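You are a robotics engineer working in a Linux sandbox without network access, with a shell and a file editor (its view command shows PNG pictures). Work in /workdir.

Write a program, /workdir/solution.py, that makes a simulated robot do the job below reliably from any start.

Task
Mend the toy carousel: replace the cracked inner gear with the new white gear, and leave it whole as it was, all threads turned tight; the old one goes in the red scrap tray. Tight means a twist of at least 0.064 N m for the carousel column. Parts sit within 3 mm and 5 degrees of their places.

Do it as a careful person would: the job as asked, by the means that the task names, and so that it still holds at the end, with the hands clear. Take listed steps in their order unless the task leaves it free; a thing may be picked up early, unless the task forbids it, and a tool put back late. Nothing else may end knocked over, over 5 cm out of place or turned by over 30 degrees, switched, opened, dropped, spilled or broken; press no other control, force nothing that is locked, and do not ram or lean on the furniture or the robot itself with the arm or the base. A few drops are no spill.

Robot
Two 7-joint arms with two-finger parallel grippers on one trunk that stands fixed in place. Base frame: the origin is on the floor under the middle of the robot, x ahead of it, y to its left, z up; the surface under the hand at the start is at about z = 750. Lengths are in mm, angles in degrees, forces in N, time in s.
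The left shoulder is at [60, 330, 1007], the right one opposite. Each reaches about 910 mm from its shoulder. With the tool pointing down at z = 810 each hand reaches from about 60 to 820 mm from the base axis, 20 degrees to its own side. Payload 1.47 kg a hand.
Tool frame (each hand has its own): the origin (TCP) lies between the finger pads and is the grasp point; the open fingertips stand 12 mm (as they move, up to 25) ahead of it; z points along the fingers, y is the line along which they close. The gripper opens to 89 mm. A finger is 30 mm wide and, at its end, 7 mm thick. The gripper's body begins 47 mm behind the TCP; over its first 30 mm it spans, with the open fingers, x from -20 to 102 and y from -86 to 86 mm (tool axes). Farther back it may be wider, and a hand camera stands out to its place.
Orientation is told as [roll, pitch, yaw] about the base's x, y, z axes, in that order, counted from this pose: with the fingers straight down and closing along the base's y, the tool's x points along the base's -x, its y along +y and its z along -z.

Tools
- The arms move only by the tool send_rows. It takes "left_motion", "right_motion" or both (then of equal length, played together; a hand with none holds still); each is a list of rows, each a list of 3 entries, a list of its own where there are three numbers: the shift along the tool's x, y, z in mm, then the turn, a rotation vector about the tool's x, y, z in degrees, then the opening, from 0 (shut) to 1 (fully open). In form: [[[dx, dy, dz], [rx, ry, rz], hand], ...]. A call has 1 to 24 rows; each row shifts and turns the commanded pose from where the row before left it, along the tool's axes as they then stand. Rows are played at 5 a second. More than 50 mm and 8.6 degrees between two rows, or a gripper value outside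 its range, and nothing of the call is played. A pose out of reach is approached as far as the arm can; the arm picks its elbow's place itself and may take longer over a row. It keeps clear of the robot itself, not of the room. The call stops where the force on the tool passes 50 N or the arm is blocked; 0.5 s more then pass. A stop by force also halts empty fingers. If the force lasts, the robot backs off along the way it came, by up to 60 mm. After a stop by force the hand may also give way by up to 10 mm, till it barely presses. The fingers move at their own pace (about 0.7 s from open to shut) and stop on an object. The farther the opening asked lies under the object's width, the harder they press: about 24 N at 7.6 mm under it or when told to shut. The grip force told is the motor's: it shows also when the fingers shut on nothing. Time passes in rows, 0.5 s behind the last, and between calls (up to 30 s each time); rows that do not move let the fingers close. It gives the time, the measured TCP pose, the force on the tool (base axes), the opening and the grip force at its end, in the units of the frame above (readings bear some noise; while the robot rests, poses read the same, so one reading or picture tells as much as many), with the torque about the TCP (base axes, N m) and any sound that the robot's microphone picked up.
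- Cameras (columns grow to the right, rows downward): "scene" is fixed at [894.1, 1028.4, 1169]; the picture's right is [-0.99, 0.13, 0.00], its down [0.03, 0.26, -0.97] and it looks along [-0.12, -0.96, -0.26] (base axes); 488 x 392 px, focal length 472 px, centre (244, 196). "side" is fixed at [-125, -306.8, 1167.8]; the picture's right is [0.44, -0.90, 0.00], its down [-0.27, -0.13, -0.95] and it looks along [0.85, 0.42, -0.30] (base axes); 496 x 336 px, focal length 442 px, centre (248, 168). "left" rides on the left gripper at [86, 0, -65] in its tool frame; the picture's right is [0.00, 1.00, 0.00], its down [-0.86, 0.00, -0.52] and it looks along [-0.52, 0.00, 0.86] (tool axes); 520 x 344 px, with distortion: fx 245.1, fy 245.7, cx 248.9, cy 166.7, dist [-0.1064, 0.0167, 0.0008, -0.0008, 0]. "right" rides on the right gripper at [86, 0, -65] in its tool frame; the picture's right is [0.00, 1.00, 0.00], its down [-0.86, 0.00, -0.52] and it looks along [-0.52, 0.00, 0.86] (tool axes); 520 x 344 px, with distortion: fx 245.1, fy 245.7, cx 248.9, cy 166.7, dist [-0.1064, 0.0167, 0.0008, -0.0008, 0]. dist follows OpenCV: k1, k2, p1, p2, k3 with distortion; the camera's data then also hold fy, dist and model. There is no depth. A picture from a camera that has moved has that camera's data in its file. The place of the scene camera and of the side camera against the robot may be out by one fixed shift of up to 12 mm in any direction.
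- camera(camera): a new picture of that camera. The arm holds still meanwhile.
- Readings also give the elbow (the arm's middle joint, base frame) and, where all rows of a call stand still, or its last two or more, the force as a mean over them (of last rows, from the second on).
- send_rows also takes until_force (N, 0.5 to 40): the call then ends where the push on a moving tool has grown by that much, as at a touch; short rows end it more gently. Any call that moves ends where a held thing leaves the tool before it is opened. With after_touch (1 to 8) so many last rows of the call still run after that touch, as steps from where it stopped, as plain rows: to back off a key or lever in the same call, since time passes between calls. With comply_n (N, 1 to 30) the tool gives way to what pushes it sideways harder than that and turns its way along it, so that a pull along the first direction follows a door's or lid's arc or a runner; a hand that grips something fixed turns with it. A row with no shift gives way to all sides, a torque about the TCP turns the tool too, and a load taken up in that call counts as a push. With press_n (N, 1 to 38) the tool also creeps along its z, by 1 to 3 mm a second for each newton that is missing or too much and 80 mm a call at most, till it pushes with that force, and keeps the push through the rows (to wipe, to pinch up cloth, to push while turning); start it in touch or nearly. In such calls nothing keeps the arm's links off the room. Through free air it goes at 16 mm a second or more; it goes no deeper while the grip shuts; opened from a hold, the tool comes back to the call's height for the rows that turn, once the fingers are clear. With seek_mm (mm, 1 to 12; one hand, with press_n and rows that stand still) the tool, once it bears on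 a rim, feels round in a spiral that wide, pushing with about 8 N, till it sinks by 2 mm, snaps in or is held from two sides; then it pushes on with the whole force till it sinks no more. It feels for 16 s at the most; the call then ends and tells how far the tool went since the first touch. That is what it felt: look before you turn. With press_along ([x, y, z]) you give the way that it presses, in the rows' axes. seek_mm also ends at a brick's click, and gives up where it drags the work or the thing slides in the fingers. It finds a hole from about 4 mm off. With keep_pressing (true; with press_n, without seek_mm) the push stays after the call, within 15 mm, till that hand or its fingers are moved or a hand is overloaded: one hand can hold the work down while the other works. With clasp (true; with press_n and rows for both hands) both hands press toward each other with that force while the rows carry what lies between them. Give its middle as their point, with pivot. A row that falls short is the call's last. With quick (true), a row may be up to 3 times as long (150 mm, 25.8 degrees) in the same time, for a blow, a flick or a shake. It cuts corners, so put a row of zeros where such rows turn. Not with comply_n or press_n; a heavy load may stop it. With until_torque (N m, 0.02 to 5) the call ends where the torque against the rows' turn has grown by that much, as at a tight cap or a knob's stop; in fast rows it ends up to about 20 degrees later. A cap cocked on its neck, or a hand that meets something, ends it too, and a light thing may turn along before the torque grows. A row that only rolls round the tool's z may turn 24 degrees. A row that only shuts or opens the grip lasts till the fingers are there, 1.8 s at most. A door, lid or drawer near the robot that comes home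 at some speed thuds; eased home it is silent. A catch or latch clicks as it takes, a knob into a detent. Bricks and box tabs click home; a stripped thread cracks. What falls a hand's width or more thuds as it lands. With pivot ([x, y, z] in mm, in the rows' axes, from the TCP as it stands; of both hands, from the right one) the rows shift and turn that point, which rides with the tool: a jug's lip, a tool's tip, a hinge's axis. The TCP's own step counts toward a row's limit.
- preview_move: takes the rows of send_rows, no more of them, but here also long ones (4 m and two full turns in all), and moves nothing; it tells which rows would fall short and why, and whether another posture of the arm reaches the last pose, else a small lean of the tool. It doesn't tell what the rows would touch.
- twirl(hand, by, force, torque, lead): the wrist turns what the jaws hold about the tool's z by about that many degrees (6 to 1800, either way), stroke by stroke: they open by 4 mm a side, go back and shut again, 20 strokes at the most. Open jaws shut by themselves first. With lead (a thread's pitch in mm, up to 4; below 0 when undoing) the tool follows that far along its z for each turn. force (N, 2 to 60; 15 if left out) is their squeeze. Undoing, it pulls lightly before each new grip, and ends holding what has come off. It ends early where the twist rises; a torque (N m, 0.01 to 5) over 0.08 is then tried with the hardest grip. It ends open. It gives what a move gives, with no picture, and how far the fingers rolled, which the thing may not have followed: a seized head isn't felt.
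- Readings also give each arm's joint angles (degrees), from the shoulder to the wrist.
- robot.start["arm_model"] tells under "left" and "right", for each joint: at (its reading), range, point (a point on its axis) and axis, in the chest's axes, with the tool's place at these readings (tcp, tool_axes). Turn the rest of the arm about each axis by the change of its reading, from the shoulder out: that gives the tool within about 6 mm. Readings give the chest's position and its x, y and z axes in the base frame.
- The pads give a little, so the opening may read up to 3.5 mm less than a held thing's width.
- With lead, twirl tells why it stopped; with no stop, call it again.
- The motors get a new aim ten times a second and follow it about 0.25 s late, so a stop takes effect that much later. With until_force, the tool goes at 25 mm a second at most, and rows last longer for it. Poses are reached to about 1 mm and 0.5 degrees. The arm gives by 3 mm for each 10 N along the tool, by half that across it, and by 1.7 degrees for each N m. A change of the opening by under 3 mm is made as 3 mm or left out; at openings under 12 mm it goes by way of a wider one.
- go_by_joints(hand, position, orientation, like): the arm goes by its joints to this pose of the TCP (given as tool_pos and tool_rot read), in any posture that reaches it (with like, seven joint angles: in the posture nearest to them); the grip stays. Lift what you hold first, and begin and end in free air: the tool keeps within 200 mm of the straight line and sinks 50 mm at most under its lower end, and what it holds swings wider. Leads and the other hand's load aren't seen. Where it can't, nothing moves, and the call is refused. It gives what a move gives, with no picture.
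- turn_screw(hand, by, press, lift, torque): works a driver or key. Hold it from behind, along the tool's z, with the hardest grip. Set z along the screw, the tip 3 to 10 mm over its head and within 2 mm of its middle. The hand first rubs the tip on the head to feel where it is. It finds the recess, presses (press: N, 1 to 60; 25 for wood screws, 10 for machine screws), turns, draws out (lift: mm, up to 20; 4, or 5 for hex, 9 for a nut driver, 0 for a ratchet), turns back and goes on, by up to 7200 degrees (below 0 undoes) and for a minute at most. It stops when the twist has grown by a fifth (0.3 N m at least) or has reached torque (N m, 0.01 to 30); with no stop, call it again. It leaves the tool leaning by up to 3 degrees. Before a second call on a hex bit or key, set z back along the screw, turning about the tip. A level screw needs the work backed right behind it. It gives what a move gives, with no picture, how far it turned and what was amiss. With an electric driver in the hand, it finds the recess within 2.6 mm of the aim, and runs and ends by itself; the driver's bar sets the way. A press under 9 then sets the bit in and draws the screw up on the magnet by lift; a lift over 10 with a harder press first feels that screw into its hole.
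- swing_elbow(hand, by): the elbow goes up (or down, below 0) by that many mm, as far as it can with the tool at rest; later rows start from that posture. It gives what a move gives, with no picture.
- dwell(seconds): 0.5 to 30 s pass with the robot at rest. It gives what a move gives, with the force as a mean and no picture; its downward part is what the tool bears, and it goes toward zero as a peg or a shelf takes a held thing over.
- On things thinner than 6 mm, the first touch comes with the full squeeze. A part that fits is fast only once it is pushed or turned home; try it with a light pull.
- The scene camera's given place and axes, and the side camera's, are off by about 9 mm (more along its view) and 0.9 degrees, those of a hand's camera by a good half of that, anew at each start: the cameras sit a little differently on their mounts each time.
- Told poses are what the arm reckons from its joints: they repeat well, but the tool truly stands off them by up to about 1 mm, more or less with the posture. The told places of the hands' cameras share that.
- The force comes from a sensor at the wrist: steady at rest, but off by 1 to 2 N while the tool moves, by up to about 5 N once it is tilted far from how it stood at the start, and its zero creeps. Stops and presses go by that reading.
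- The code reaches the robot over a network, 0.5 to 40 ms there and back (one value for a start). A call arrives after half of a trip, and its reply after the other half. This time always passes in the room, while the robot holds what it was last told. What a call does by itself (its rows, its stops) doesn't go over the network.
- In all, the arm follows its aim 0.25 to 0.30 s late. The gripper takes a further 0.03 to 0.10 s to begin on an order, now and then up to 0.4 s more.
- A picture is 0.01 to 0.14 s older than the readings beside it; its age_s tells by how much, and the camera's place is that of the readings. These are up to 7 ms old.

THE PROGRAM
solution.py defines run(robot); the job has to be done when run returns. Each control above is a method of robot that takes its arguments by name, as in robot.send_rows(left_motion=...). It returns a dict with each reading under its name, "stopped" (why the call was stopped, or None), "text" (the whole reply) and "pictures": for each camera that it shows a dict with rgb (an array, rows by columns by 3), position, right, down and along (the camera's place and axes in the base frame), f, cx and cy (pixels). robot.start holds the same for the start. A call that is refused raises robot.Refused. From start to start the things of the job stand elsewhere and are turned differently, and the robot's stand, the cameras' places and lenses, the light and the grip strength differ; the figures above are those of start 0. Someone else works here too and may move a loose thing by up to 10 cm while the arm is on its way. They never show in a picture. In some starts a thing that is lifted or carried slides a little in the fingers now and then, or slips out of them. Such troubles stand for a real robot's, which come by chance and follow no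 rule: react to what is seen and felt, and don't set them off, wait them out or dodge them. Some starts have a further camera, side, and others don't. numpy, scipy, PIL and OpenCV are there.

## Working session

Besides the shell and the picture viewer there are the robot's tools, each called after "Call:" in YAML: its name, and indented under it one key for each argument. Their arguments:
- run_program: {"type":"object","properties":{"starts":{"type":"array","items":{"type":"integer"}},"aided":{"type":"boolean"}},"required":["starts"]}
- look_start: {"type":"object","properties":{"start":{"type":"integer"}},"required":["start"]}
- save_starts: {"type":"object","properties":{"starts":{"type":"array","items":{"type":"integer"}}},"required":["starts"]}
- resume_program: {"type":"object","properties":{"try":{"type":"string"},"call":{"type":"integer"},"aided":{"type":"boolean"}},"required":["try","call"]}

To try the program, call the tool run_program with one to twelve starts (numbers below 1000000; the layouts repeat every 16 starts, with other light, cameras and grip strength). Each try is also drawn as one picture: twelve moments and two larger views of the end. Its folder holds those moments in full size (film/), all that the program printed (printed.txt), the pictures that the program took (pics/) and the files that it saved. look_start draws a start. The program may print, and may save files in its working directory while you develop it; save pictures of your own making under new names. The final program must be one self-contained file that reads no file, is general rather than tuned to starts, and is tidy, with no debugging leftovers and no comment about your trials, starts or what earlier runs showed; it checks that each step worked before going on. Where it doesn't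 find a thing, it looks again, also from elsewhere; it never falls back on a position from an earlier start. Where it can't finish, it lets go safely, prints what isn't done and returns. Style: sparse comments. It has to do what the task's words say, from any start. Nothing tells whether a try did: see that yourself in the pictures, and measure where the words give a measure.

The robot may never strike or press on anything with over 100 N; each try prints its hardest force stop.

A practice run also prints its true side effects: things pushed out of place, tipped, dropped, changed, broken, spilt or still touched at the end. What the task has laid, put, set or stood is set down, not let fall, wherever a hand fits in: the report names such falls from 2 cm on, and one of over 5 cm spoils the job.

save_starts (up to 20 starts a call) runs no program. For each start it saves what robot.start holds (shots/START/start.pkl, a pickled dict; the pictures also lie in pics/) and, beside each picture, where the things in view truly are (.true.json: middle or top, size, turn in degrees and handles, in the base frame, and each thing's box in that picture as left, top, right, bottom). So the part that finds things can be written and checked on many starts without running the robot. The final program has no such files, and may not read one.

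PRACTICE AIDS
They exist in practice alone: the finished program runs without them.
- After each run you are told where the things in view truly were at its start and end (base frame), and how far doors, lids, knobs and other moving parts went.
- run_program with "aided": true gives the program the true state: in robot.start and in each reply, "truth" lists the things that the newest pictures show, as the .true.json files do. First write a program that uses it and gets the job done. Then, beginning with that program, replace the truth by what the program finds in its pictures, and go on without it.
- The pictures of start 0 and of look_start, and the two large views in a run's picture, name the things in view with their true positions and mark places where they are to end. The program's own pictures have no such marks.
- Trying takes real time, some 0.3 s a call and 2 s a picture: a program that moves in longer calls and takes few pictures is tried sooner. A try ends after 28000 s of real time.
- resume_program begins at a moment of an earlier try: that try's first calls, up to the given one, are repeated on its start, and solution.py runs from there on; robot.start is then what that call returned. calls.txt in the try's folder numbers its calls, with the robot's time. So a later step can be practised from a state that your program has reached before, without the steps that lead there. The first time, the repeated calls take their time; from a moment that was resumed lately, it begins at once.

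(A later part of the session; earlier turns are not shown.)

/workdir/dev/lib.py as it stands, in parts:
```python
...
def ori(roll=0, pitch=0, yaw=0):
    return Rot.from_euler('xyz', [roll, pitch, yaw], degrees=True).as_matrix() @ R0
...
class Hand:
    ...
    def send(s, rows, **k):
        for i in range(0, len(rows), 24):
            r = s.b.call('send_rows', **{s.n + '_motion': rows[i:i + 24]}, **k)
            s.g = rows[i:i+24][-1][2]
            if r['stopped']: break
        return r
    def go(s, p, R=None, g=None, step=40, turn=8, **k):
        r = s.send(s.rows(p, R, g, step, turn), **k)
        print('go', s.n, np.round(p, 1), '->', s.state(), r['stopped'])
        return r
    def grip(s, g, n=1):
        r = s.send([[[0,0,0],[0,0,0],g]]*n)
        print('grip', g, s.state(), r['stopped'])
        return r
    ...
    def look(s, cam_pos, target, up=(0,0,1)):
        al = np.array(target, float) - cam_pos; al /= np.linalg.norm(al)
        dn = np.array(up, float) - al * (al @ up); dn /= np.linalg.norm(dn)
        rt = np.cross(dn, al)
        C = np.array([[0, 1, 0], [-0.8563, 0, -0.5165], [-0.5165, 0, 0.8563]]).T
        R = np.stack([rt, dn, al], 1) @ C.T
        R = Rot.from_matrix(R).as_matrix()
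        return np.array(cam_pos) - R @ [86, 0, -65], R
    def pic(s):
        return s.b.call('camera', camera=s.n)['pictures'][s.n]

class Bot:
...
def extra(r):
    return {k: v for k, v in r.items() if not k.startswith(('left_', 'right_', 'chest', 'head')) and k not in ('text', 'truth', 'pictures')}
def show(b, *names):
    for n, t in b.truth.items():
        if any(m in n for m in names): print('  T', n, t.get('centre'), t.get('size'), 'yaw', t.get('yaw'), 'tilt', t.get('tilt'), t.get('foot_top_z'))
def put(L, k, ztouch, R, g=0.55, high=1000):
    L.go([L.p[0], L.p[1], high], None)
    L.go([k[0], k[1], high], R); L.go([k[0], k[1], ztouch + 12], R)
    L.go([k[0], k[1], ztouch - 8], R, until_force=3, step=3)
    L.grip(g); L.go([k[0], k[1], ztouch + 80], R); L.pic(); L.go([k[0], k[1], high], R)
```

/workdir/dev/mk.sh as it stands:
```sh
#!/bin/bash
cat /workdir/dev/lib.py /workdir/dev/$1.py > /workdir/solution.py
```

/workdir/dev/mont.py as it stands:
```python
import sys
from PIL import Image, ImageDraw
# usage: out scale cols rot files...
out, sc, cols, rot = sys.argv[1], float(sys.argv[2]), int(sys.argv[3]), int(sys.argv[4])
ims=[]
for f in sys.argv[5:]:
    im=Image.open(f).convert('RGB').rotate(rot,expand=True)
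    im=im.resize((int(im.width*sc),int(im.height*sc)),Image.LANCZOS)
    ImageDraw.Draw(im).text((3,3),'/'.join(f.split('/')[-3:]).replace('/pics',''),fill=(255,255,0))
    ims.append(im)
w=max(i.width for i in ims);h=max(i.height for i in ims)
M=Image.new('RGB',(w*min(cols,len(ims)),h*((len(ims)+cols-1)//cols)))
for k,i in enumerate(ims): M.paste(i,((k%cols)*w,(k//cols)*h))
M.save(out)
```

Call:
resume_program:
  try: "006_start1"
  call: 59
  aided: true

```text
start 1: the program ran to its end; ended at 264 s after 28 calls; force stops 0; side effects: none; picture: runs/007_start1/film.png
truly, at the start (base frame, mm): carousel base middle [479.0, 370.0, 804.0], turned -72.0 degrees; white gear middle [476.0, 582.0, 766.0], turned -85.0 degrees; carousel cover middle [479.0, 370.0, 799.0], turned -72.0 degrees; horse platform middle [479.0, 370.0, 855.0], turned -72.0 degrees; striped canopy middle [479.0, 370.0, 941.0], turned -72.0 degrees; carousel column middle [479.0, 370.0, 888.0], turned -72.0 degrees; scrap tray top [532.0, 147.0, 754.0], turned -79.0 degrees; red scrap tray middle [532.0, 147.0, 759.0], turned -79.0 degrees; blue spares dish middle [476.0, 582.0, 759.0], turned -85.0 degrees
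truly, at the end (base frame, mm): carousel base middle [479.0, 370.0, 804.0], turned -62.0 degrees; white gear middle [476.0, 582.0, 766.0], turned -85.0 degrees; blue drive wheel middle [479.0, 370.0, 797.0], turned -63.0 degrees; carousel cover middle [479.0, 370.0, 799.0], turned -62.0 degrees; horse platform middle [365.0, 200.0, 781.0], turned -64.0 degrees; striped canopy middle [371.0, 720.0, 782.0], turned -72.0 degrees; scrap tray top [532.0, 147.0, 754.0], turned -79.0 degrees; plush flower middle [692.0, 351.0, 768.0]; blue spares dish middle [476.0, 582.0, 759.0], turned -85.0 degrees; artificial plant middle [683.0, 484.0, 781.0], turned -129.0 degrees; red scrap tray middle [532.0, 147.0, 759.0], turned -79.0 degrees; striped plush pig middle [784.0, 349.0, 776.0]; drive stick middle [812.0, 296.0, 787.0], turned to -0.0 degrees (shut 0.0, open 25.0); remote control middle [841.0, 329.0, 761.0], turned -136.0 degrees; plush puppy middle [840.0, 481.0, 768.0]; front wheels middle [856.0, 203.0, 765.0], turned to 0.0 degrees (shut 0.0, open 360.0)
truly, parts that move: drive stick turns from 0 (shut) to 25 (open) degrees: -0 at the start, -0 to -0 on the way, -0 at the end; front wheels turns from 0 (shut) to 360 (open) degrees: 0 at the start, 0 to 0 on the way, 0 at the end
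nger_force=19.8 None
go left [478.6 369.8 950. ] -> tool_pos=[478.8, 369.7, 949.9] tool_rot=[-0.1, 0.1, -18.7] force=[-0.3, -0.3, -1.6] ft_torque=[0.03, -0.04, 0.0] grip_width=32.1 finger_force=20.3 None
go left [365 200 950] -> tool_pos=[364.9, 199.6, 950.1] tool_rot=[0.1, 0.0, -19.1] force=[-0.3, -0.1, -1.7] ft_torque=[0.02, -0.03, 0.0] grip_width=32.1 finger_force=19.7 None
go left [365.  200.  793.2] -> tool_pos=[366.0, 200.3, 793.3] tool_rot=[0.2, -0.1, -19.2] force=[0.6, 0.4, -1.2] ft_torque=[-0.07, 0.08, 0.0] grip_width=32.1 finger_force=20.0 None
go left [365.  200.  773.2] -> tool_pos=[364.9, 199.9, 781.4] tool_rot=[0.1, 0.0, -19.2] force=[-0.4, -0.1, -1.5] ft_torque=[0.02, -0.05, 0.01] grip_width=32.1 finger_force=19.9 stopped in row 6 (left hand): the force on the tool changed by as much as was asked; the commanded pose now lies on the row's line, as far along as the tool got
grip 0.5 tool_pos=[365.2, 199.8, 781.4] tool_rot=[0.1, 0.0, -18.7] force=[-0.5, 0.1, -0.3] ft_torque=[-0.02, -0.08, 0.01] grip_width=44.4 finger_force=0.0 None
go left [365.  200.  861.2] -> tool_pos=[365.1, 200.4, 861.1] tool_rot=[-0.2, -0.1, -19.0] force=[-0.2, -0.3, -0.6] ft_torque=[0.04, -0.02, 0.01] grip_width=44.4 finger_force=0.1 None
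go left [365 200 950] -> tool_pos=[365.3, 200.6, 950.1] tool_rot=[-0.2, -0.2, -19.0] force=[0.4, -0.2, -0.4] ft_torque=[0.04, 0.07, 0.01] grip_width=44.4 finger_force=0.0 None
go left [479. 370. 930.] -> tool_pos=[479.7, 369.4, 931.1] tool_rot=[0.2, 0.1, -0.1] force=[0.4, -0.2, 0.0] ft_torque=[0.02, 0.06, 0.0] grip_width=88.8 finger_force=0.0 None
go left [499. 370. 885.] -> tool_pos=[498.1, 369.6, 885.3] tool_rot=[-0.2, 14.9, -0.2] force=[0.5, -0.9, 0.0] ft_torque=[0.13, 0.08, -0.05] grip_width=88.8 finger_force=0.1 None
go left [480.5 368.6 883.4] -> tool_pos=[480.8, 369.0, 883.3] tool_rot=[0.6, -33.4, -41.7] force=[-1.1, 1.1, 0.5] ft_torque=[-0.09, -0.1, 0.0] grip_width=88.8 finger_force=0.1 None
go left [479. 370. 930.] -> tool_pos=[479.1, 369.9, 930.0] tool_rot=[-0.1, 0.4, 0.2] force=[-0.2, 0.2, -0.7] ft_torque=[-0.03, -0.03, 0.0] grip_width=88.8 finger_force=0.1 None
  T carousel base [479.0, 370.0, 804.0] [140.0, 140.0, 108.0] yaw -62.0 tilt 0 [750.0, 858.0]
  T white gear [476.0, 582.0, 766.0] [40.0, 40.0, 25.0] yaw -85.0 tilt 0 [754.0, 779.0]
  T carousel cover [479.0, 370.0, 799.0] [140.0, 140.0, 43.0] yaw -62.0 tilt 0 [778.0, 821.0]
  T horse platform [365.0, 200.0, 781.0] [152.0, 152.0, 63.0] yaw -64.0 tilt 0 [750.0, 813.0]
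```

```bash
cd /workdir; head -14 runs/007_start1/printed.txt | cut -c1-200; python3 dev/mont.py dev/v.png 1.4 2 180 $(ls runs/007_start1/pics/*left.png | tail -4)
```

```text
go left [479. 370. 890.] -> tool_pos=[478.8, 370.7, 890.4] tool_rot=[-0.1, 0.1, -19.3] force=[0.0, -0.1, -0.1] ft_torque=[0.0, 0.01, 0.0] grip_width=44.7 finger_force=0.0 None
go left [479. 370. 845.] -> tool_pos=[478.8, 370.9, 853.2] tool_rot=[-0.1, 0.2, -19.3] force=[-0.1, 0.1, 0.6] ft_torque=[-0.01, 0.0, 0.0] grip_width=44.7 finger_force=0.2 stopped in row 15 (left hand)
go left [478.8 370.9 855.2] -> tool_pos=[478.7, 370.6, 855.2] tool_rot=[0.3, -0.2, -18.8] force=[-0.2, 0.0, -0.2] ft_torque=[0.0, -0.02, 0.0] grip_width=44.7 finger_force=0.1 None
grip 0.2 tool_pos=[478.7, 370.5, 855.2] tool_rot=[0.2, -0.2, -18.8] force=[-0.4, -0.4, -0.2] ft_torque=[-0.03, -0.01, 0.0] grip_width=32.1 finger_force=19.9 None
go left [479.  370.  858.2] -> tool_pos=[478.6, 369.7, 858.1] tool_rot=[-0.1, 0.3, -18.7] force=[-0.3, 0.0, -1.7] ft_torque=[0.0, -0.04, 0.01] grip_width=32.1 finger_force=19.6 None
go left [479.  370.  863.2] -> tool_pos=[479.1, 369.9, 862.8] tool_rot=[0.2, -0.1, -19.2] force=[-0.2, -0.4, -1.6] ft_torque=[0.05, 0.02, 0.0] grip_width=32.1 finger_force=19.7 None
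go left [479.  370.  870.2] -> tool_pos=[478.8, 370.0, 870.5] tool_rot=[-0.2, -0.4, -19.2] force=[-0.4, 0.3, -1.3] ft_torque=[-0.01, -0.02, 0.02] grip_width=32.1 finger_force=19.4 None
go left [479.  370.  880.2] -> tool_pos=[479.6, 370.2, 880.1] tool_rot=[-0.2, 0.3, -18.7] force=[-0.2, -0.1, -1.7] ft_torque=[0.02, -0.03, 0.0] grip_width=32.1 finger_force=20.3 None
go left [479.  370.  895.2] -> tool_pos=[478.1, 369.9, 894.6] tool_rot=[0.2, -0.1, -19.2] force=[-0.2, 0.2, -1.6] ft_torque=[-0.03, -0.03, 0.01] grip_width=32.1 finger_force=19.2 None
  T carousel base [479.0, 370.0, 804.0] [140.0, 140.0, 108.0] yaw -62.0 tilt 0 [750.0, 858.0]
  T white gear [476.0, 582.0, 766.0] [40.0, 40.0, 25.0] yaw -85.0 tilt 0 [754.0, 779.0]
  T carousel cover [479.0, 370.0, 799.0] [140.0, 140.0, 43.0] yaw -62.0 tilt 0 [778.0, 821.0]
  T horse platform [479.0, 370.0, 894.0] [152.0, 152.0, 63.0] yaw -64.0 tilt 0 [863.0, 926.0]
go left [479. 370. 950.] -> tool_pos=[478.6, 369.8, 950.0] tool_rot=[-0.1, 0.1, -18.7] force=[-0.4, -0.4, -1.6] ft_torque=[0.06, -0.06, 0.0] grip_width=32.1 finger_force=19.8 None
```

View /workdir/dev/v.png

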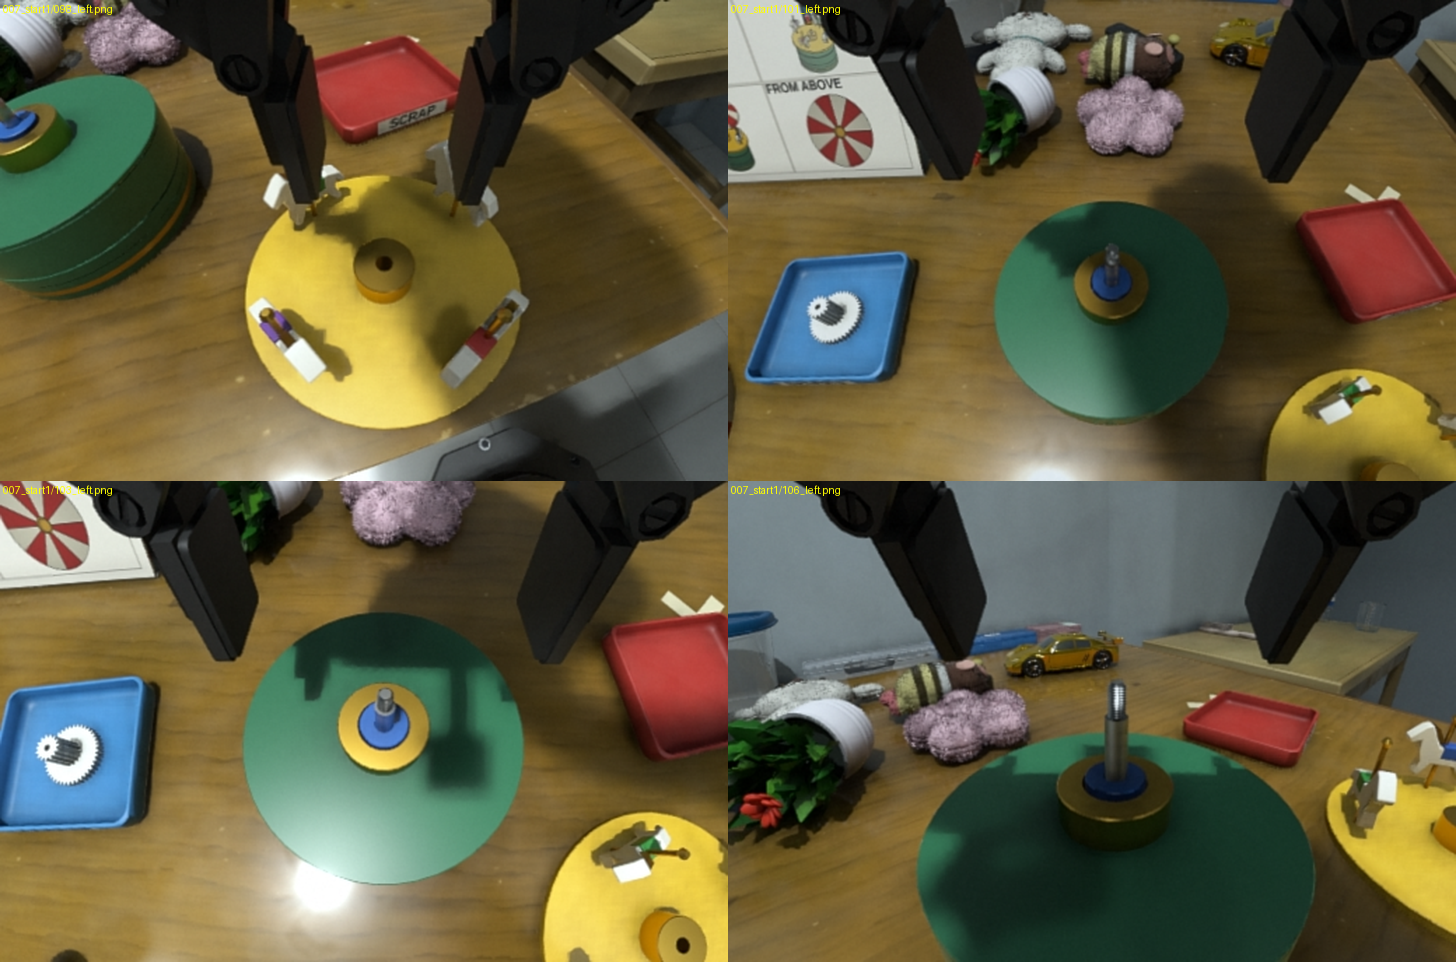

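```bash
cd /workdir; cat > dev/e7.py <<'E'
def run(robot):
    b = Bot(robot); L = b.L
    c = np.array([479., 370, 0])
    z = lambda h, c=c: np.array([c[0], c[1], h])
    R = ori(0, 0, 0)
    L.go(z(850), R, 0.62)
    L.go(z(820), R, 0.62, until_force=3, step=3)
    L.go(L.p + [0, 0, 3], R); L.pic()
    L.grip(0.3)
    z0 = L.p[2]
    for dz in (3, 8, 15, 40):
        L.go(z(z0 + dz), R, until_force=5, step=3)
    L.pic(); show(b, 'cover', 'platform', 'base', 'gear', 'wheel')
    L.go(z(950), R)
    put(L, (365, 35), z0 - 28, R, 0.62, 950)
    L.go(z(930), ori(), 1); L.pic()
    L.go(z(880)+[20,0,0], ori(0,15,0), 1); L.pic()
    p, R = L.look(np.array([400., 440, 870]), [479, 370, 790])
    L.go(p + [0,0,25], R); L.pic()
    L.go(z(930), ori(), 1)
    show(b, 'cover', 'platform', 'base', 'gear', 'wheel')
E
dev/mk.sh e7
```

```text
(no output)
```

Call:
resume_program:
  try: "007_start1"
  call: 87
  aided: true

```text
start 1: the program ran to its end; ended at 298 s after 27 calls; force stops 0; side effects: none; picture: runs/008_start1/film.png
truly, at the start (base frame, mm): carousel base middle [479.0, 370.0, 804.0], turned -72.0 degrees; white gear middle [476.0, 582.0, 766.0], turned -85.0 degrees; carousel cover middle [479.0, 370.0, 799.0], turned -72.0 degrees; horse platform middle [479.0, 370.0, 855.0], turned -72.0 degrees; striped canopy middle [479.0, 370.0, 941.0], turned -72.0 degrees; carousel column middle [479.0, 370.0, 888.0], turned -72.0 degrees; scrap tray top [532.0, 147.0, 754.0], turned -79.0 degrees; red scrap tray middle [532.0, 147.0, 759.0], turned -79.0 degrees; blue spares dish middle [476.0, 582.0, 759.0], turned -85.0 degrees
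truly, at the end (base frame, mm): carousel base middle [479.0, 370.0, 804.0], turned -62.0 degrees; white gear middle [476.0, 582.0, 766.0], turned -85.0 degrees; blue drive wheel middle [479.0, 370.0, 797.0], turned -63.0 degrees; carousel cover middle [349.0, 54.0, 771.0], turned -63.0 degrees; horse platform middle [365.0, 200.0, 781.0], turned -64.0 degrees; striped canopy middle [371.0, 720.0, 782.0], turned -72.0 degrees; carousel column middle [329.0, 568.0, 792.0], turned -52.0 degrees; cracked inner gear middle [496.0, 338.0, 782.0], turned -62.0 degrees; scrap tray top [532.0, 147.0, 754.0], turned -79.0 degrees; plush flower middle [692.0, 351.0, 768.0]; blue spares dish middle [476.0, 582.0, 759.0], turned -85.0 degrees; artificial plant middle [683.0, 484.0, 781.0], turned -129.0 degrees; red scrap tray middle [532.0, 147.0, 759.0], turned -79.0 degrees; striped plush pig middle [784.0, 349.0, 776.0]; drive stick middle [812.0, 296.0, 787.0], turned to -0.0 degrees (shut 0.0, open 25.0); remote control middle [841.0, 329.0, 761.0], turned -136.0 degrees
truly, parts that move: drive stick turns from 0 (shut) to 25 (open) degrees: -0 at the start, -0 to -0 on the way, -0 at the end; front wheels turns from 0 (shut) to 360 (open) degrees: 0 at the start, 0 to 0 on the way, 0 at the end
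, 370.4, 950.0] tool_rot=[0.2, -0.4, -0.3] force=[0.0, 0.2, -1.5] ft_torque=[-0.05, 0.0, 0.01] grip_width=42.0 finger_force=20.5 None
go left [365  35 950] -> tool_pos=[365.2, 35.5, 950.8] tool_rot=[-0.3, 0.1, -0.2] force=[0.1, -0.2, -1.2] ft_torque=[0.04, 0.01, 0.0] grip_width=42.0 finger_force=20.1 None
go left [365.   35.  816.5] -> tool_pos=[364.3, 34.8, 869.2] tool_rot=[0.1, 0.1, 0.0] force=[0.1, -0.2, -0.9] ft_torque=[0.03, 0.03, 0.0] grip_width=42.0 finger_force=20.1 None
go left [365.   35.  796.5] -> tool_pos=[364.3, 34.8, 869.9] tool_rot=[0.1, 0.1, 0.0] force=[0.2, -0.2, -1.1] ft_torque=[0.04, 0.05, 0.0] grip_width=42.0 finger_force=19.7 None
grip 0.62 tool_pos=[364.3, 34.8, 869.9] tool_rot=[0.1, 0.1, 0.0] force=[0.1, -0.3, -0.1] ft_torque=[0.05, 0.03, 0.0] grip_width=55.5 finger_force=0.1 None
go left [365.   35.  884.5] -> tool_pos=[365.5, 35.6, 884.6] tool_rot=[0.1, 0.1, 0.1] force=[0.0, 0.2, -0.6] ft_torque=[-0.04, 0.0, 0.0] grip_width=55.5 finger_force=0.1 None
go left [365  35 950] -> tool_pos=[364.8, 34.8, 949.6] tool_rot=[0.0, 0.1, 0.1] force=[0.1, -0.2, -0.3] ft_torque=[0.02, 0.02, 0.01] grip_width=55.2 finger_force=0.0 None
go left [479. 370. 930.] -> tool_pos=[479.4, 369.8, 929.2] tool_rot=[-0.2, -0.2, 0.0] force=[-0.2, -0.6, -0.4] ft_torque=[0.1, -0.02, 0.01] grip_width=88.8 finger_force=0.0 None
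go left [499. 370. 880.] -> tool_pos=[499.0, 369.3, 880.3] tool_rot=[0.1, 15.1, -0.1] force=[0.5, -1.4, 0.0] ft_torque=[0.2, 0.07, -0.07] grip_width=88.8 finger_force=0.1 None
go left [477.8 371.1 866.5] -> tool_pos=[477.8, 370.7, 866.4] tool_rot=[0.3, -21.8, -41.9] force=[-0.5, 0.1, 0.2] ft_torque=[0.0, -0.05, 0.04] grip_width=88.8 finger_force=0.0 None
go left [479. 370. 930.] -> tool_pos=[479.3, 370.6, 930.1] tool_rot=[-0.1, 0.3, 0.5] force=[0.2, 0.1, -0.8] ft_torque=[-0.03, 0.05, 0.01] grip_width=88.8 finger_force=0.0 None
  T carousel base [479.0, 370.0, 804.0] [140.0, 140.0, 108.0] yaw -62.0 tilt 0 [750.0, 858.0]
  T white gear [476.0, 582.0, 766.0] [40.0, 40.0, 25.0] yaw -85.0 tilt 0 [754.0, 779.0]
  T carousel cover [349.0, 54.0, 771.0] [140.0, 140.0, 43.0] yaw -63.0 tilt 0 [750.0, 793.0]
  T horse platform [365.0, 200.0, 781.0] [152.0, 152.0, 63.0] yaw -64.0 tilt 0 [750.0, 813.0]
  T front wheels [856.0, 203.0, 765.0] None yaw None tilt None None
  T blue drive wheel [479.0, 370.0, 797.0] [57.0, 57.0, 54.0] yaw -63.0 tilt 0 [770.0, 824.0]
  T cracked inner gear [496.0, 338.0, 782.0] [40.0, 40.0, 25.0] yaw -62.0 tilt 0 [770.0, 795.0]
```

```bash
cd /workdir; head -14 runs/008_start1/printed.txt | cut -c1-200; python3 dev/mont.py dev/v.png 1.4 2 180 $(ls runs/008_start1/pics/*left.png | tail -4)
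```

```text
go left [479. 370. 850.] -> tool_pos=[479.2, 369.6, 850.1] tool_rot=[-0.1, 0.3, -0.4] force=[0.4, -0.1, -0.3] ft_torque=[0.02, 0.03, 0.0] grip_width=54.9 finger_force=0.0 None
go left [479. 370. 820.] -> tool_pos=[479.4, 369.9, 829.0] tool_rot=[0.0, 0.0, 0.1] force=[0.0, -0.3, 0.0] ft_torque=[0.07, 0.0, 0.01] grip_width=54.9 finger_force=0.1 stopped in row 10 (left hand): t
go left [479.4 369.9 832. ] -> tool_pos=[479.4, 369.8, 832.4] tool_rot=[0.0, 0.0, 0.1] force=[-0.1, -0.4, -0.1] ft_torque=[0.06, 0.0, 0.0] grip_width=54.9 finger_force=0.1 None
grip 0.3 tool_pos=[479.3, 369.7, 832.5] tool_rot=[0.2, -0.5, 0.1] force=[-0.1, -0.3, -0.6] ft_torque=[0.01, -0.01, 0.0] grip_width=42.0 finger_force=20.5 None
go left [479.  370.  835.5] -> tool_pos=[479.1, 370.1, 834.6] tool_rot=[0.0, 0.0, 0.1] force=[-0.3, -0.3, -1.5] ft_torque=[0.04, -0.03, 0.02] grip_width=42.0 finger_force=19.4 None
go left [479.  370.  840.5] -> tool_pos=[479.1, 370.5, 840.7] tool_rot=[-0.2, 0.4, -0.3] force=[0.1, -0.4, -1.3] ft_torque=[0.06, 0.02, 0.0] grip_width=42.0 finger_force=20.0 None
go left [479.  370.  847.5] -> tool_pos=[479.5, 369.4, 847.7] tool_rot=[0.0, 0.0, 0.2] force=[-0.1, 0.1, -1.6] ft_torque=[-0.02, -0.01, -0.01] grip_width=42.0 finger_force=19.3 None
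go left [479.  370.  872.5] -> tool_pos=[478.3, 370.4, 872.8] tool_rot=[-0.1, 0.0, 0.2] force=[0.0, -0.6, -1.2] ft_torque=[0.09, 0.0, 0.01] grip_width=42.0 finger_force=19.9 None
  T carousel base [479.0, 370.0, 804.0] [140.0, 140.0, 108.0] yaw -62.0 tilt 0 [750.0, 858.0]
  T white gear [476.0, 582.0, 766.0] [40.0, 40.0, 25.0] yaw -85.0 tilt 0 [754.0, 779.0]
  T carousel cover [478.0, 370.0, 840.0] [140.0, 140.0, 43.0] yaw -62.0 tilt 0 [818.0, 862.0]
  T horse platform [365.0, 200.0, 781.0] [152.0, 152.0, 63.0] yaw -64.0 tilt 0 [750.0, 813.0]
  T front wheels [856.0, 203.0, 765.0] None yaw None tilt None None
  T blue drive wheel [479.0, 370.0, 797.0] [57.0, 57.0, 54.0] yaw -63.0 tilt 0 [770.0, 824.0]
```

View /workdir/dev/v.png

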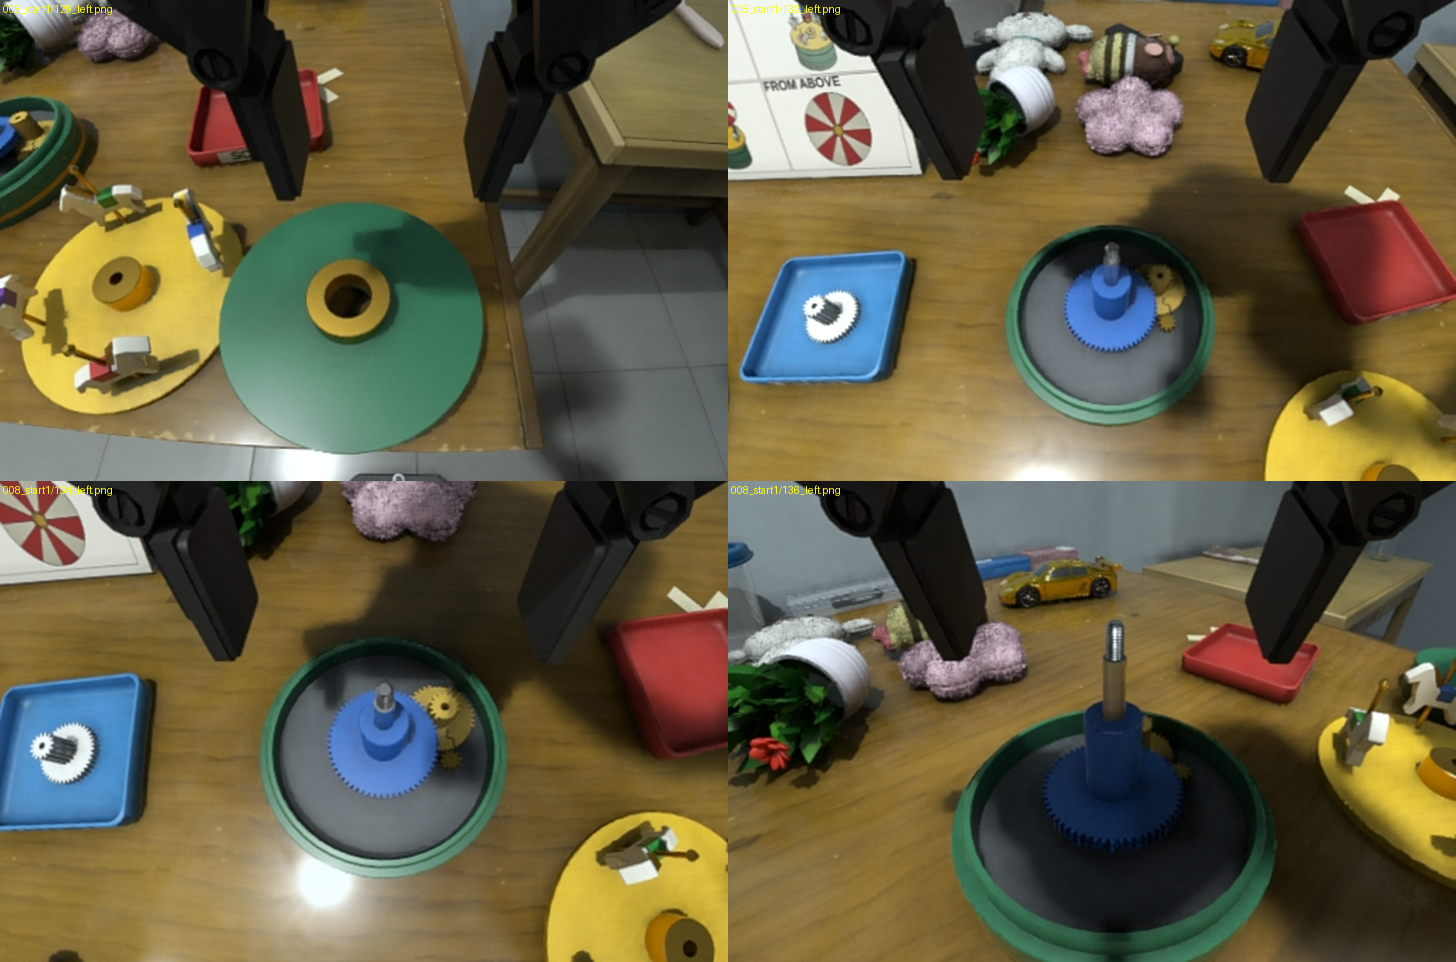

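```bash
cd /workdir; cat > dev/e8.py <<'E'
def run(robot):
    b = Bot(robot); L = b.L
    print(b.last['left_joint angles'])
    rows = L.rows([365,35,950], ori(), step=400); rows += L.rows([365,35,800], ori(), step=50, p0=np.array([365,35,950.]), Ra=ori())
    r = robot.preview_move(left_motion=rows); print(r['text'], extra(r))
    c = np.array([479., 370, 0])
    z = lambda h, c=c: np.array([c[0], c[1], h])
    R = ori(0, 0, 28)
    R = ori(0, 0, -62)
    L.go(z(870), R, 0.42)
    L.go(z(828), R, 0.42, until_force=3, step=3)
    L.pic()
    L.grip(0.1)
    z0 = L.p[2]
    for dz in (3, 8, 15, 40, 100):
        L.go(z(z0 + dz), R, until_force=5, step=3 if dz<50 else 20)
    L.pic(); show(b, 'base', 'gear', 'wheel')
    put(L, (330, 470), z0 - 20, ori(), 0.42, 950)
    L.go(z(930), ori(), 1); L.pic()
    L.go(z(880)+[20,0,0], ori(0,15,0), 1); L.pic()
    g = np.array([496., 338, 0])
    R = ori(0, 0, 118)
    L.go(z(900, g), R, 0.35); print(b.last['left_joint angles']); L.pic()
    L.go(z(830, g), R, 0.35, until_force=3); L.pic()
    L.go(z(790, g), R, 0.35, until_force=3, step=3)
    L.go(L.p + [0, 0, 3], R); L.pic()
    L.grip(0.0)
    z0 = L.p[2]
    for dz in (3, 8, 15, 30, 100):
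        L.go(z(z0 + dz, g), R, until_force=5, step=3 if dz<50 else 20)
    L.pic(); show(b, 'base', 'gear', 'wheel')
    put(L, (532, 147), z0 - 16, R, 0.35, 920)
    L.go(z(900, g), R, 0.35); L.pic()
    L.go(z(830, g), R, 1); L.pic()
    L.go(z(900, g), R, 1)
    show(b, 'base', 'gear', 'wheel')
E
dev/mk.sh e8
```

```text
(no output)
```

Call:
resume_program:
  try: "008_start1"
  call: 114
  aided: true

```text
start 1: the program ran to its end; ended at 362 s after 53 calls; force stops 0; side effects: none; picture: runs/009_start1/film.png
truly, at the start (base frame, mm): carousel base middle [479.0, 370.0, 804.0], turned -72.0 degrees; white gear middle [476.0, 582.0, 766.0], turned -85.0 degrees; carousel cover middle [479.0, 370.0, 799.0], turned -72.0 degrees; horse platform middle [479.0, 370.0, 855.0], turned -72.0 degrees; striped canopy middle [479.0, 370.0, 941.0], turned -72.0 degrees; carousel column middle [479.0, 370.0, 888.0], turned -72.0 degrees; scrap tray top [532.0, 147.0, 754.0], turned -79.0 degrees; red scrap tray middle [532.0, 147.0, 759.0], turned -79.0 degrees; blue spares dish middle [476.0, 582.0, 759.0], turned -85.0 degrees
truly, at the end (base frame, mm): carousel base middle [479.0, 370.0, 804.0], turned -62.0 degrees; white gear middle [476.0, 582.0, 766.0], turned -85.0 degrees; blue drive wheel middle [331.0, 470.0, 777.0], turned -2.0 degrees; carousel cover middle [349.0, 54.0, 771.0], turned -63.0 degrees; horse platform middle [365.0, 200.0, 781.0], turned -64.0 degrees; striped canopy middle [371.0, 720.0, 782.0], turned -72.0 degrees; carousel column middle [329.0, 568.0, 792.0], turned -52.0 degrees; cracked inner gear middle [496.0, 337.0, 782.0], turned -62.0 degrees; scrap tray top [532.0, 147.0, 754.0], turned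 -79.0 degrees; red scrap tray middle [532.0, 147.0, 759.0], turned -79.0 degrees; plush flower middle [692.0, 351.0, 768.0]; blue spares dish middle [476.0, 582.0, 759.0], turned -85.0 degrees; artificial plant middle [683.0, 484.0, 781.0], turned -129.0 degrees; striped plush pig middle [784.0, 349.0, 776.0]; drive stick middle [812.0, 296.0, 787.0], turned to -0.0 degrees (shut 0.0, open 25.0); remote control middle [841.0, 329.0, 761.0], turned -136.0 degrees
truly, parts that move: drive stick turns from 0 (shut) to 25 (open) degrees: -0 at the start, -0 to -0 on the way, -0 at the end; front wheels turns from 0 (shut) to 360 (open) degrees: 0 at the start, 0 to 0 on the way, 0 at the end
] [40.0, 40.0, 25.0] yaw -85.0 tilt 0 [754.0, 779.0]
  T blue drive wheel [331.0, 470.0, 777.0] [57.0, 57.0, 54.0] yaw -2.0 tilt 0 [750.0, 804.0]
  T front wheels [856.0, 203.0, 765.0] None yaw None tilt None None
  T cracked inner gear [496.0, 337.0, 782.0] [40.0, 40.0, 25.0] yaw -62.0 tilt 0 [770.0, 795.0]
go left [497.3 355.8 920. ] -> tool_pos=[497.8, 355.2, 919.0] tool_rot=[4.0, 8.2, 53.9] force=[0.4, -0.6, -0.1] ft_torque=[0.09, 0.06, -0.02] grip_width=0.0 finger_force=16.4 None
go left [532 147 920] -> tool_pos=[497.9, 351.8, 917.7] tool_rot=[4.7, 8.1, 54.7] force=[0.7, -0.5, -0.5] ft_torque=[0.09, 0.13, -0.02] grip_width=0.0 finger_force=16.6 None
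go left [532.  147.  885.6] -> tool_pos=[497.8, 351.5, 917.8] tool_rot=[4.6, 8.3, 54.7] force=[0.6, -1.0, 0.0] ft_torque=[0.14, 0.09, -0.03] grip_width=0.0 finger_force=15.8 None
go left [532.  147.  865.6] -> tool_pos=[442.4, 323.9, 908.6] tool_rot=[8.0, 9.3, 60.1] force=[0.6, -0.7, -0.5] ft_torque=[0.1, 0.11, -0.04] grip_width=0.0 finger_force=16.3 None
grip 0.35 tool_pos=[442.4, 323.9, 908.6] tool_rot=[8.0, 9.3, 60.1] force=[0.5, -0.7, -0.5] ft_torque=[0.1, 0.1, -0.04] grip_width=30.9 finger_force=0.0 None
go left [532.  147.  953.6] -> tool_pos=[442.4, 323.9, 908.6] tool_rot=[8.0, 9.3, 60.1] force=[0.5, -0.7, -0.6] ft_torque=[0.09, 0.1, -0.03] grip_width=30.9 finger_force=0.1 None
go left [532 147 920] -> tool_pos=[442.4, 323.9, 908.6] tool_rot=[8.0, 9.3, 60.1] force=[0.4, -0.7, -0.5] ft_torque=[0.11, 0.09, -0.04] grip_width=30.9 finger_force=0.1 None
go left [496. 338. 900.] -> tool_pos=[442.0, 325.1, 909.6] tool_rot=[8.0, 9.3, 60.2] force=[0.3, -0.7, -0.3] ft_torque=[0.11, 0.06, -0.03] grip_width=30.9 finger_force=0.2 None
go left [496. 338. 830.] -> tool_pos=[441.8, 326.1, 909.6] tool_rot=[8.2, 9.6, 60.8] force=[0.2, -1.1, 0.1] ft_torque=[0.17, 0.03, -0.03] grip_width=88.8 finger_force=0.1 None
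go left [496. 338. 900.] -> tool_pos=[441.4, 327.0, 909.8] tool_rot=[8.2, 9.6, 60.8] force=[0.4, -0.8, 0.0] ft_torque=[0.13, 0.06, -0.03] grip_width=88.8 finger_force=0.1 None
  T carousel base [479.0, 370.0, 804.0] [140.0, 140.0, 108.0] yaw -62.0 tilt 0 [750.0, 858.0]
  T white gear [476.0, 582.0, 766.0] [40.0, 40.0, 25.0] yaw -85.0 tilt 0 [754.0, 779.0]
  T blue drive wheel [331.0, 470.0, 777.0] [57.0, 57.0, 54.0] yaw -2.0 tilt 0 [750.0, 804.0]
  T front wheels [856.0, 203.0, 765.0] None yaw None tilt None None
  T cracked inner gear [496.0, 337.0, 782.0] [40.0, 40.0, 25.0] yaw -62.0 tilt 0 [770.0, 795.0]
```

```bash
cd /workdir; head -44 runs/009_start1/printed.txt | cut -c1-900 | sed 's/ft_torque=[^]]*]//; s/tool_//g; s/the force on the tool changed.*//' | grep -v -e "T front" ; python3 dev/mont.py dev/v.png 1.2 2 180 $(ls runs/009_start1/pics/*left.png | tail -9 | sed -n '1p;3p;5p;6p;7p;9p')
```

```text
[-112.0, -88.0, 64.5, 123.2, 73.5, 110.2, 121.9]
left hand would fall short: row 3, 4 (row 3: the arm would meet the robot's body; short by 25.0 mm and 0.0 degrees; another posture of the arm reaches the last pose) {'stopped': None, 'left hand would fall short': "row 3, 4 (row 3: the arm would meet the robot's body; short by 25.0 mm and 0.0 degrees; another posture of the arm reaches the last pose)"}
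go left [479. 370. 870.] -> pos=[479.5, 369.4, 869.8] rot=[0.1, -0.1, -62.4] force=[-0.3, -0.1, -0.2]  grip_width=37.2 finger_force=0.0 None
go left [479. 370. 828.] -> pos=[478.5, 370.8, 827.5] rot=[0.1, 0.0, -61.7] force=[0.2, -0.2, 0.1]  grip_width=37.2 finger_force=0.0 None
grip 0.1 pos=[478.5, 370.9, 827.5] rot=[0.1, 0.0, -61.7] force=[0.2, -0.1, 0.0]  grip_width=21.9 finger_force=19.9 None
go left [479.  370.  830.5] -> pos=[478.5, 370.2, 830.4] rot=[0.0, 0.0, -62.2] force=[-0.3, 1.4, -1.3]  grip_width=21.9 finger_force=20.5 None
go left [479.  370.  835.5] -> pos=[478.7, 370.3, 835.7] rot=[0.1, 0.1, -62.2] force=[-1.1, 2.3, -1.8]  grip_width=21.9 finger_force=19.6 None
go left [479.  370.  842.5] -> pos=[478.6, 370.0, 842.1] rot=[0.0, 0.1, -61.6] force=[-1.4, 2.4, -1.7]  grip_width=21.9 finger_force=19.9 None
go left [479.  370.  867.5] -> pos=[479.0, 369.8, 867.9] rot=[-0.1, 0.0, -62.1] force=[-0.3, 0.5, -1.0]  grip_width=21.9 finger_force=20.2 None
go left [479.  370.  927.5] -> pos=[479.2, 369.8, 928.3] rot=[-0.1, -0.1, -62.0] force=[-0.2, 0.0, -0.3]  grip_width=21.9 finger_force=19.6 None
  T carousel base [479.0, 370.0, 804.0] [140.0, 140.0, 108.0] yaw -62.0 tilt 0 [750.0, 858.0]
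  T white gear [476.0, 582.0, 766.0] [40.0, 40.0, 25.0] yaw -85.0 tilt 0 [754.0, 779.0]
  T blue drive wheel [480.0, 369.0, 898.0] [57.0, 57.0, 54.0] yaw -64.0 tilt 0 [871.0, 925.0]
  T cracked inner gear [496.0, 337.0, 782.0] [40.0, 40.0, 25.0] yaw -62.0 tilt 0 [770.0, 795.0]
go left [479.2 369.8 950. ] -> pos=[479.5, 370.4, 950.4] rot=[-0.1, -0.1, -62.0] force=[0.3, -0.3, -0.5]  grip_width=21.9 finger_force=19.5 None
go left [330 470 950] -> pos=[329.6, 469.6, 949.4] rot=[0.0, -0.1, -0.1] force=[0.0, 0.0, -0.5]  grip_width=21.9 finger_force=19.8 None
go left [330.  470.  819.5] -> pos=[330.1, 470.5, 819.2] rot=[0.0, -0.1, 0.3] force=[-0.1, 0.1, -1.1]  grip_width=21.9 finger_force=19.8 None
go left [330.  470.  799.5] -> pos=[330.2, 469.6, 807.6] rot=[0.2, 0.1, -0.2] force=[0.1, -0.2, -0.3]  grip_width=21.9 finger_force=20.1 stopped in row 6 (left hand): 
grip 0.42 pos=[330.2, 469.6, 807.6] rot=[0.2, 0.1, -0.2] force=[0.2, -0.3, -0.3]  grip_width=37.2 finger_force=0.0 None
go left [330.  470.  887.5] -> pos=[329.8, 470.4, 887.4] rot=[-0.2, -0.2, -0.1] force=[0.2, -0.2, -0.3]  grip_width=37.2 finger_force=0.1 None
go left [330 470 950] -> pos=[330.4, 470.2, 950.0] rot=[-0.3, 0.1, 0.4] force=[-0.2, -0.1, -0.2]  grip_width=37.2 finger_force=0.0 None
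go left [479. 370. 930.] -> pos=[478.3, 370.2, 929.0] rot=[0.1, 0.2, 0.0] force=[0.4, -0.1, -0.2]  grip_width=88.8 finger_force=0.1 None
go left [499. 370. 880.] -> pos=[499.0, 369.7, 880.3] rot=[0.0, 15.1, -0.1] force=[0.5, -1.5, 0.2]  grip_width=88.8 finger_force=0.1 None
go left [496. 338. 900.] -> pos=[497.2, 355.7, 889.5] rot=[4.0, 8.1, 54.0] force=[-0.1, -0.5, -0.2]  grip_width=31.5 finger_force=0.0 None
[-126.7, -107.5, 57.5, 114.5, 88.6, 134.1, 175.4]
go left [496. 338. 830.] -> pos=[497.3, 355.7, 889.6] rot=[4.0, 8.2, 53.9] force=[0.1, -0.6, -0.4]  grip_width=31.5 finger_force=0.1 None
go left [496. 338. 790.] -> pos=[497.3, 355.7, 889.6] rot=[4.0, 8.2, 53.9] force=[0.1, -0.6, -0.5]  grip_width=31.5 finger_force=0.0 None
go left [497.3 355.7 892.6] -> pos=[497.3, 355.7, 889.6] rot=[4.0, 8.2, 53.9] force=[0.2, -0.6, -0.5]  grip_width=31.5 finger_force=0.1 None
grip 0.0 pos=[497.3, 355.8, 889.6] rot=[4.0, 8.2, 53.9] force=[0.1, -0.7, -0.4]  grip_width=0.0 finger_force=15.9 None
go left [496.  338.  892.6] -> pos=[497.3, 355.8, 889.6] rot=[4.0, 8.2, 53.9] force=[0.1, -0.6, -0.5]  grip_width=0.0 finger_force=15.7 None
go left [496.  338.  897.6] -> pos=[497.3, 355.8, 889.6] rot=[4.0, 8.2, 53.9] force=[0.1, -0.6, -0.4]  grip_width=0.0 finger_force=16.6 None
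go left [496.  338.  904.6] -> pos=[497.3, 355.8, 889.6] rot=[4.0, 8.2, 53.9] force=[0.1, -0.6, -0.5]  grip_width=0.0 finger_force=16.2 None
go left [496.  338.  919.6] -> pos=[497.3, 355.8, 889.6] rot=[4.0, 8.2, 53.9] force=[0.1, -0.6, -0.5]  grip_width=0.0 finger_force=16.6 None
go left [496.  338.  989.6] -> pos=[497.3, 355.8, 889.6] rot=[4.0, 8.2, 53.9] force=[0.1, -0.5, -0.5]  grip_width=0.0 finger_force=16.1 None
  T carousel base [479.0, 370.0, 804.0] [140.0, 140.0, 108.0] yaw -62.0 tilt 0 [750.0, 858.0]
  T white gear [476.0, 582.0, 766.0] [40.0, 40.0, 25.0] yaw -85.0 tilt 0 [754.0, 779.0]
  T blue drive wheel [331.0, 470.0, 777.0] [57.0, 57.0, 54.0] yaw -2.0 tilt 0 [750.0, 804.0]
  T cracked inner gear [496.0, 337.0, 782.0] [40.0, 40.0, 25.0] yaw -62.0 tilt 0 [770.0, 795.0]
go left [497.3 355.8 920. ] -> pos=[497.8, 355.2, 919.0] rot=[4.0, 8.2, 53.9] force=[0.4, -0.6, -0.1]  grip_width=0.0 finger_force=16.4 None
go left [532 147 920] -> pos=[497.9, 351.8, 917.7] rot=[4.7, 8.1, 54.7] force=[0.7, -0.5, -0.5]  grip_width=0.0 finger_force=16.6 None
go left [532.  147.  885.6] -> pos=[497.8, 351.5, 917.8] rot=[4.6, 8.3, 54.7] force=[0.6, -1.0, 0.0]  grip_width=0.0 finger_force=15.8 None
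go left [532.  147.  865.6] -> pos=[442.4, 323.9, 908.6] rot=[8.0, 9.3, 60.1] force=[0.6, -0.7, -0.5]  grip_width=0.0 finger_force=16.3 None
```

View /workdir/dev/v.png

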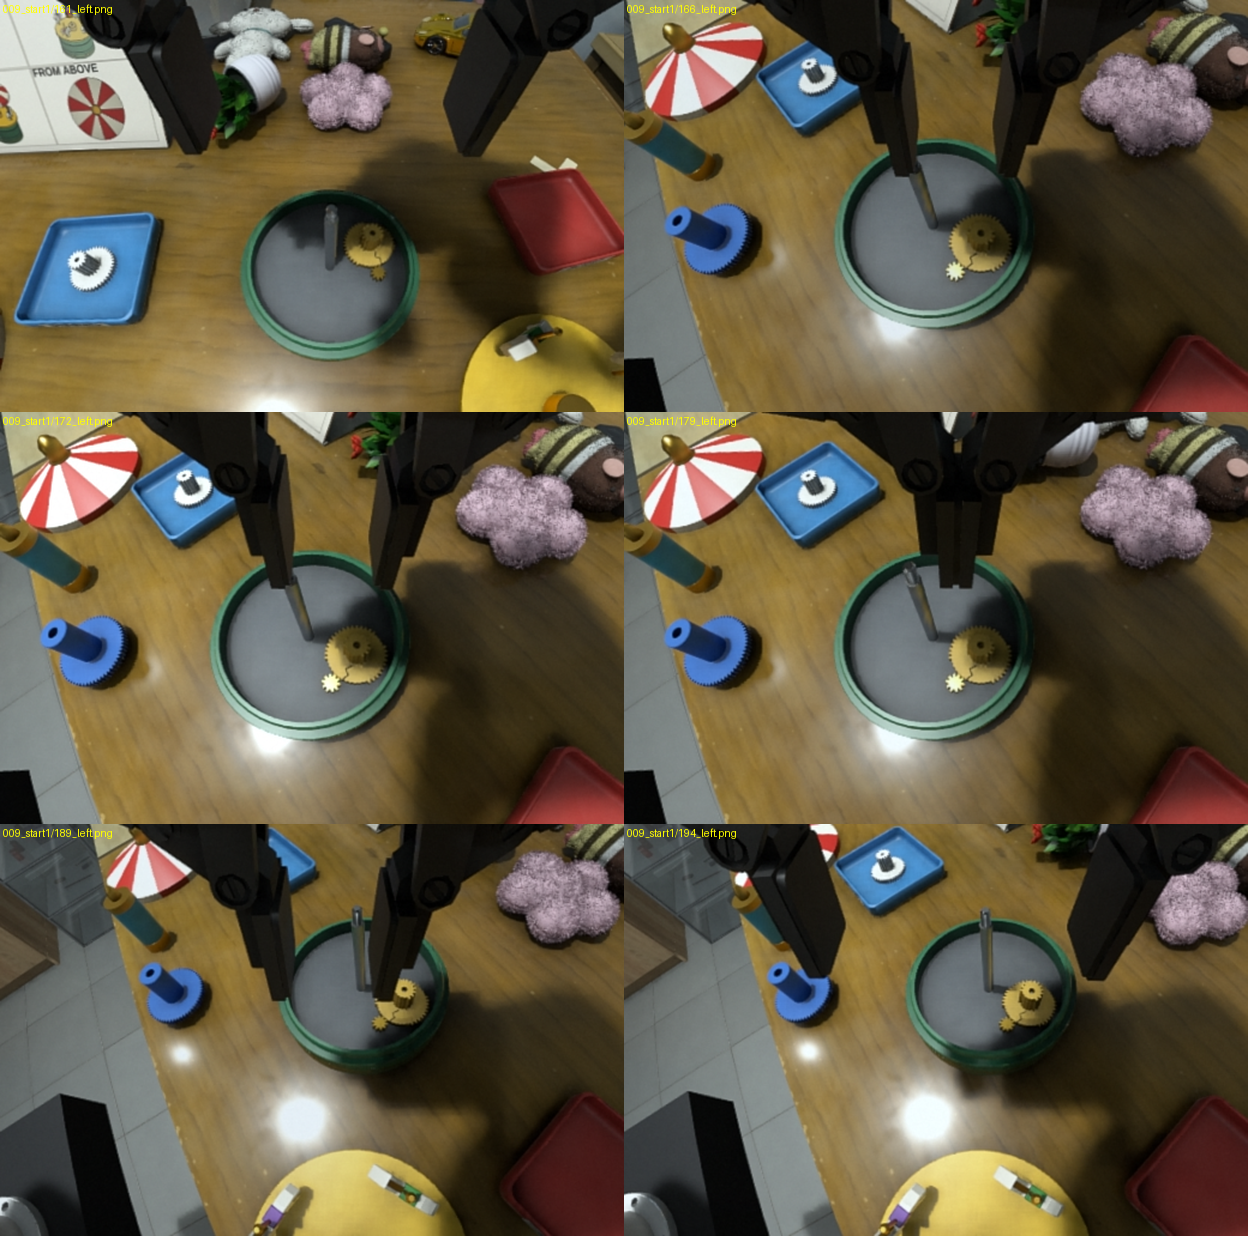

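```bash
cd /workdir; cat > dev/e9.py <<'E'
def run(robot):
    b = Bot(robot); L = b.L
    J = lambda: print('   ', b.last['left_tool_pos'], b.last['left_tool_rot'], b.last['left_joint angles'], b.last['left_elbow'], b.last['time_s'])
    r = L.send([[[0,0,0],[0,0,-20],1]]*7); J()
    p0 = L.p; R = L.R
    cum = np.zeros(3)
    for d in [(0,0,0),(10,0,0),(0,0,0),(0.5,0,0),(0.5,0,0),(0.5,0,0),(0,0.3,0),(0,0.3,0),(0,-0.6,0),(0,30,0),(0,-30,0),(0,0,30),(0,0,-30),(-11.5,0,0),(0,0,0)]:
        L.send([[list(d),[0,0,0],1]]); cum += d
        print(d, np.round(R.T @ (L.p - p0) - cum, 2), b.last['left_tool_rot'])
    for d in [(0,20,0),(0,-20,0),(0,0,20),(0,0,-20)]:
        L.send([[list(d),[0,0,0],1]]+[[[0,0,0],[0,0,0],1]]*3); cum += d
        print('z', d, np.round(R.T @ (L.p - p0) - cum, 2), b.last['left_tool_rot'])
    for p, a in [((500, 330, 1050), (0,0,180)), ((400, 500, 1000), (0,0,200)), ((600, 350, 900), (0,0,180)),((740, 330, 900), (0,0,180)), ((760, 330, 900), (0,0,180)),((780, 330, 900), (0,0,180)), ((780, 330, 900), (0,30,180)), ((860, 330, 850), (0,40,180)), ((600, 330, 1100), (0,31,180)), ((400, 100, 1100), (0,0,150)), ((330, 100, 900), (0,0,150)), ((330, 330, 900), (0,0,180))]:
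        r = L.go(p, ori(*a)); J(); print(extra(r))
    for s in (24, -24, -24, 24):
        r = L.send([[[0,0,0],[0,0,s],1]]*6); J(); print(extra(r))
E
dev/mk.sh e9
```

```text
(no output)
```

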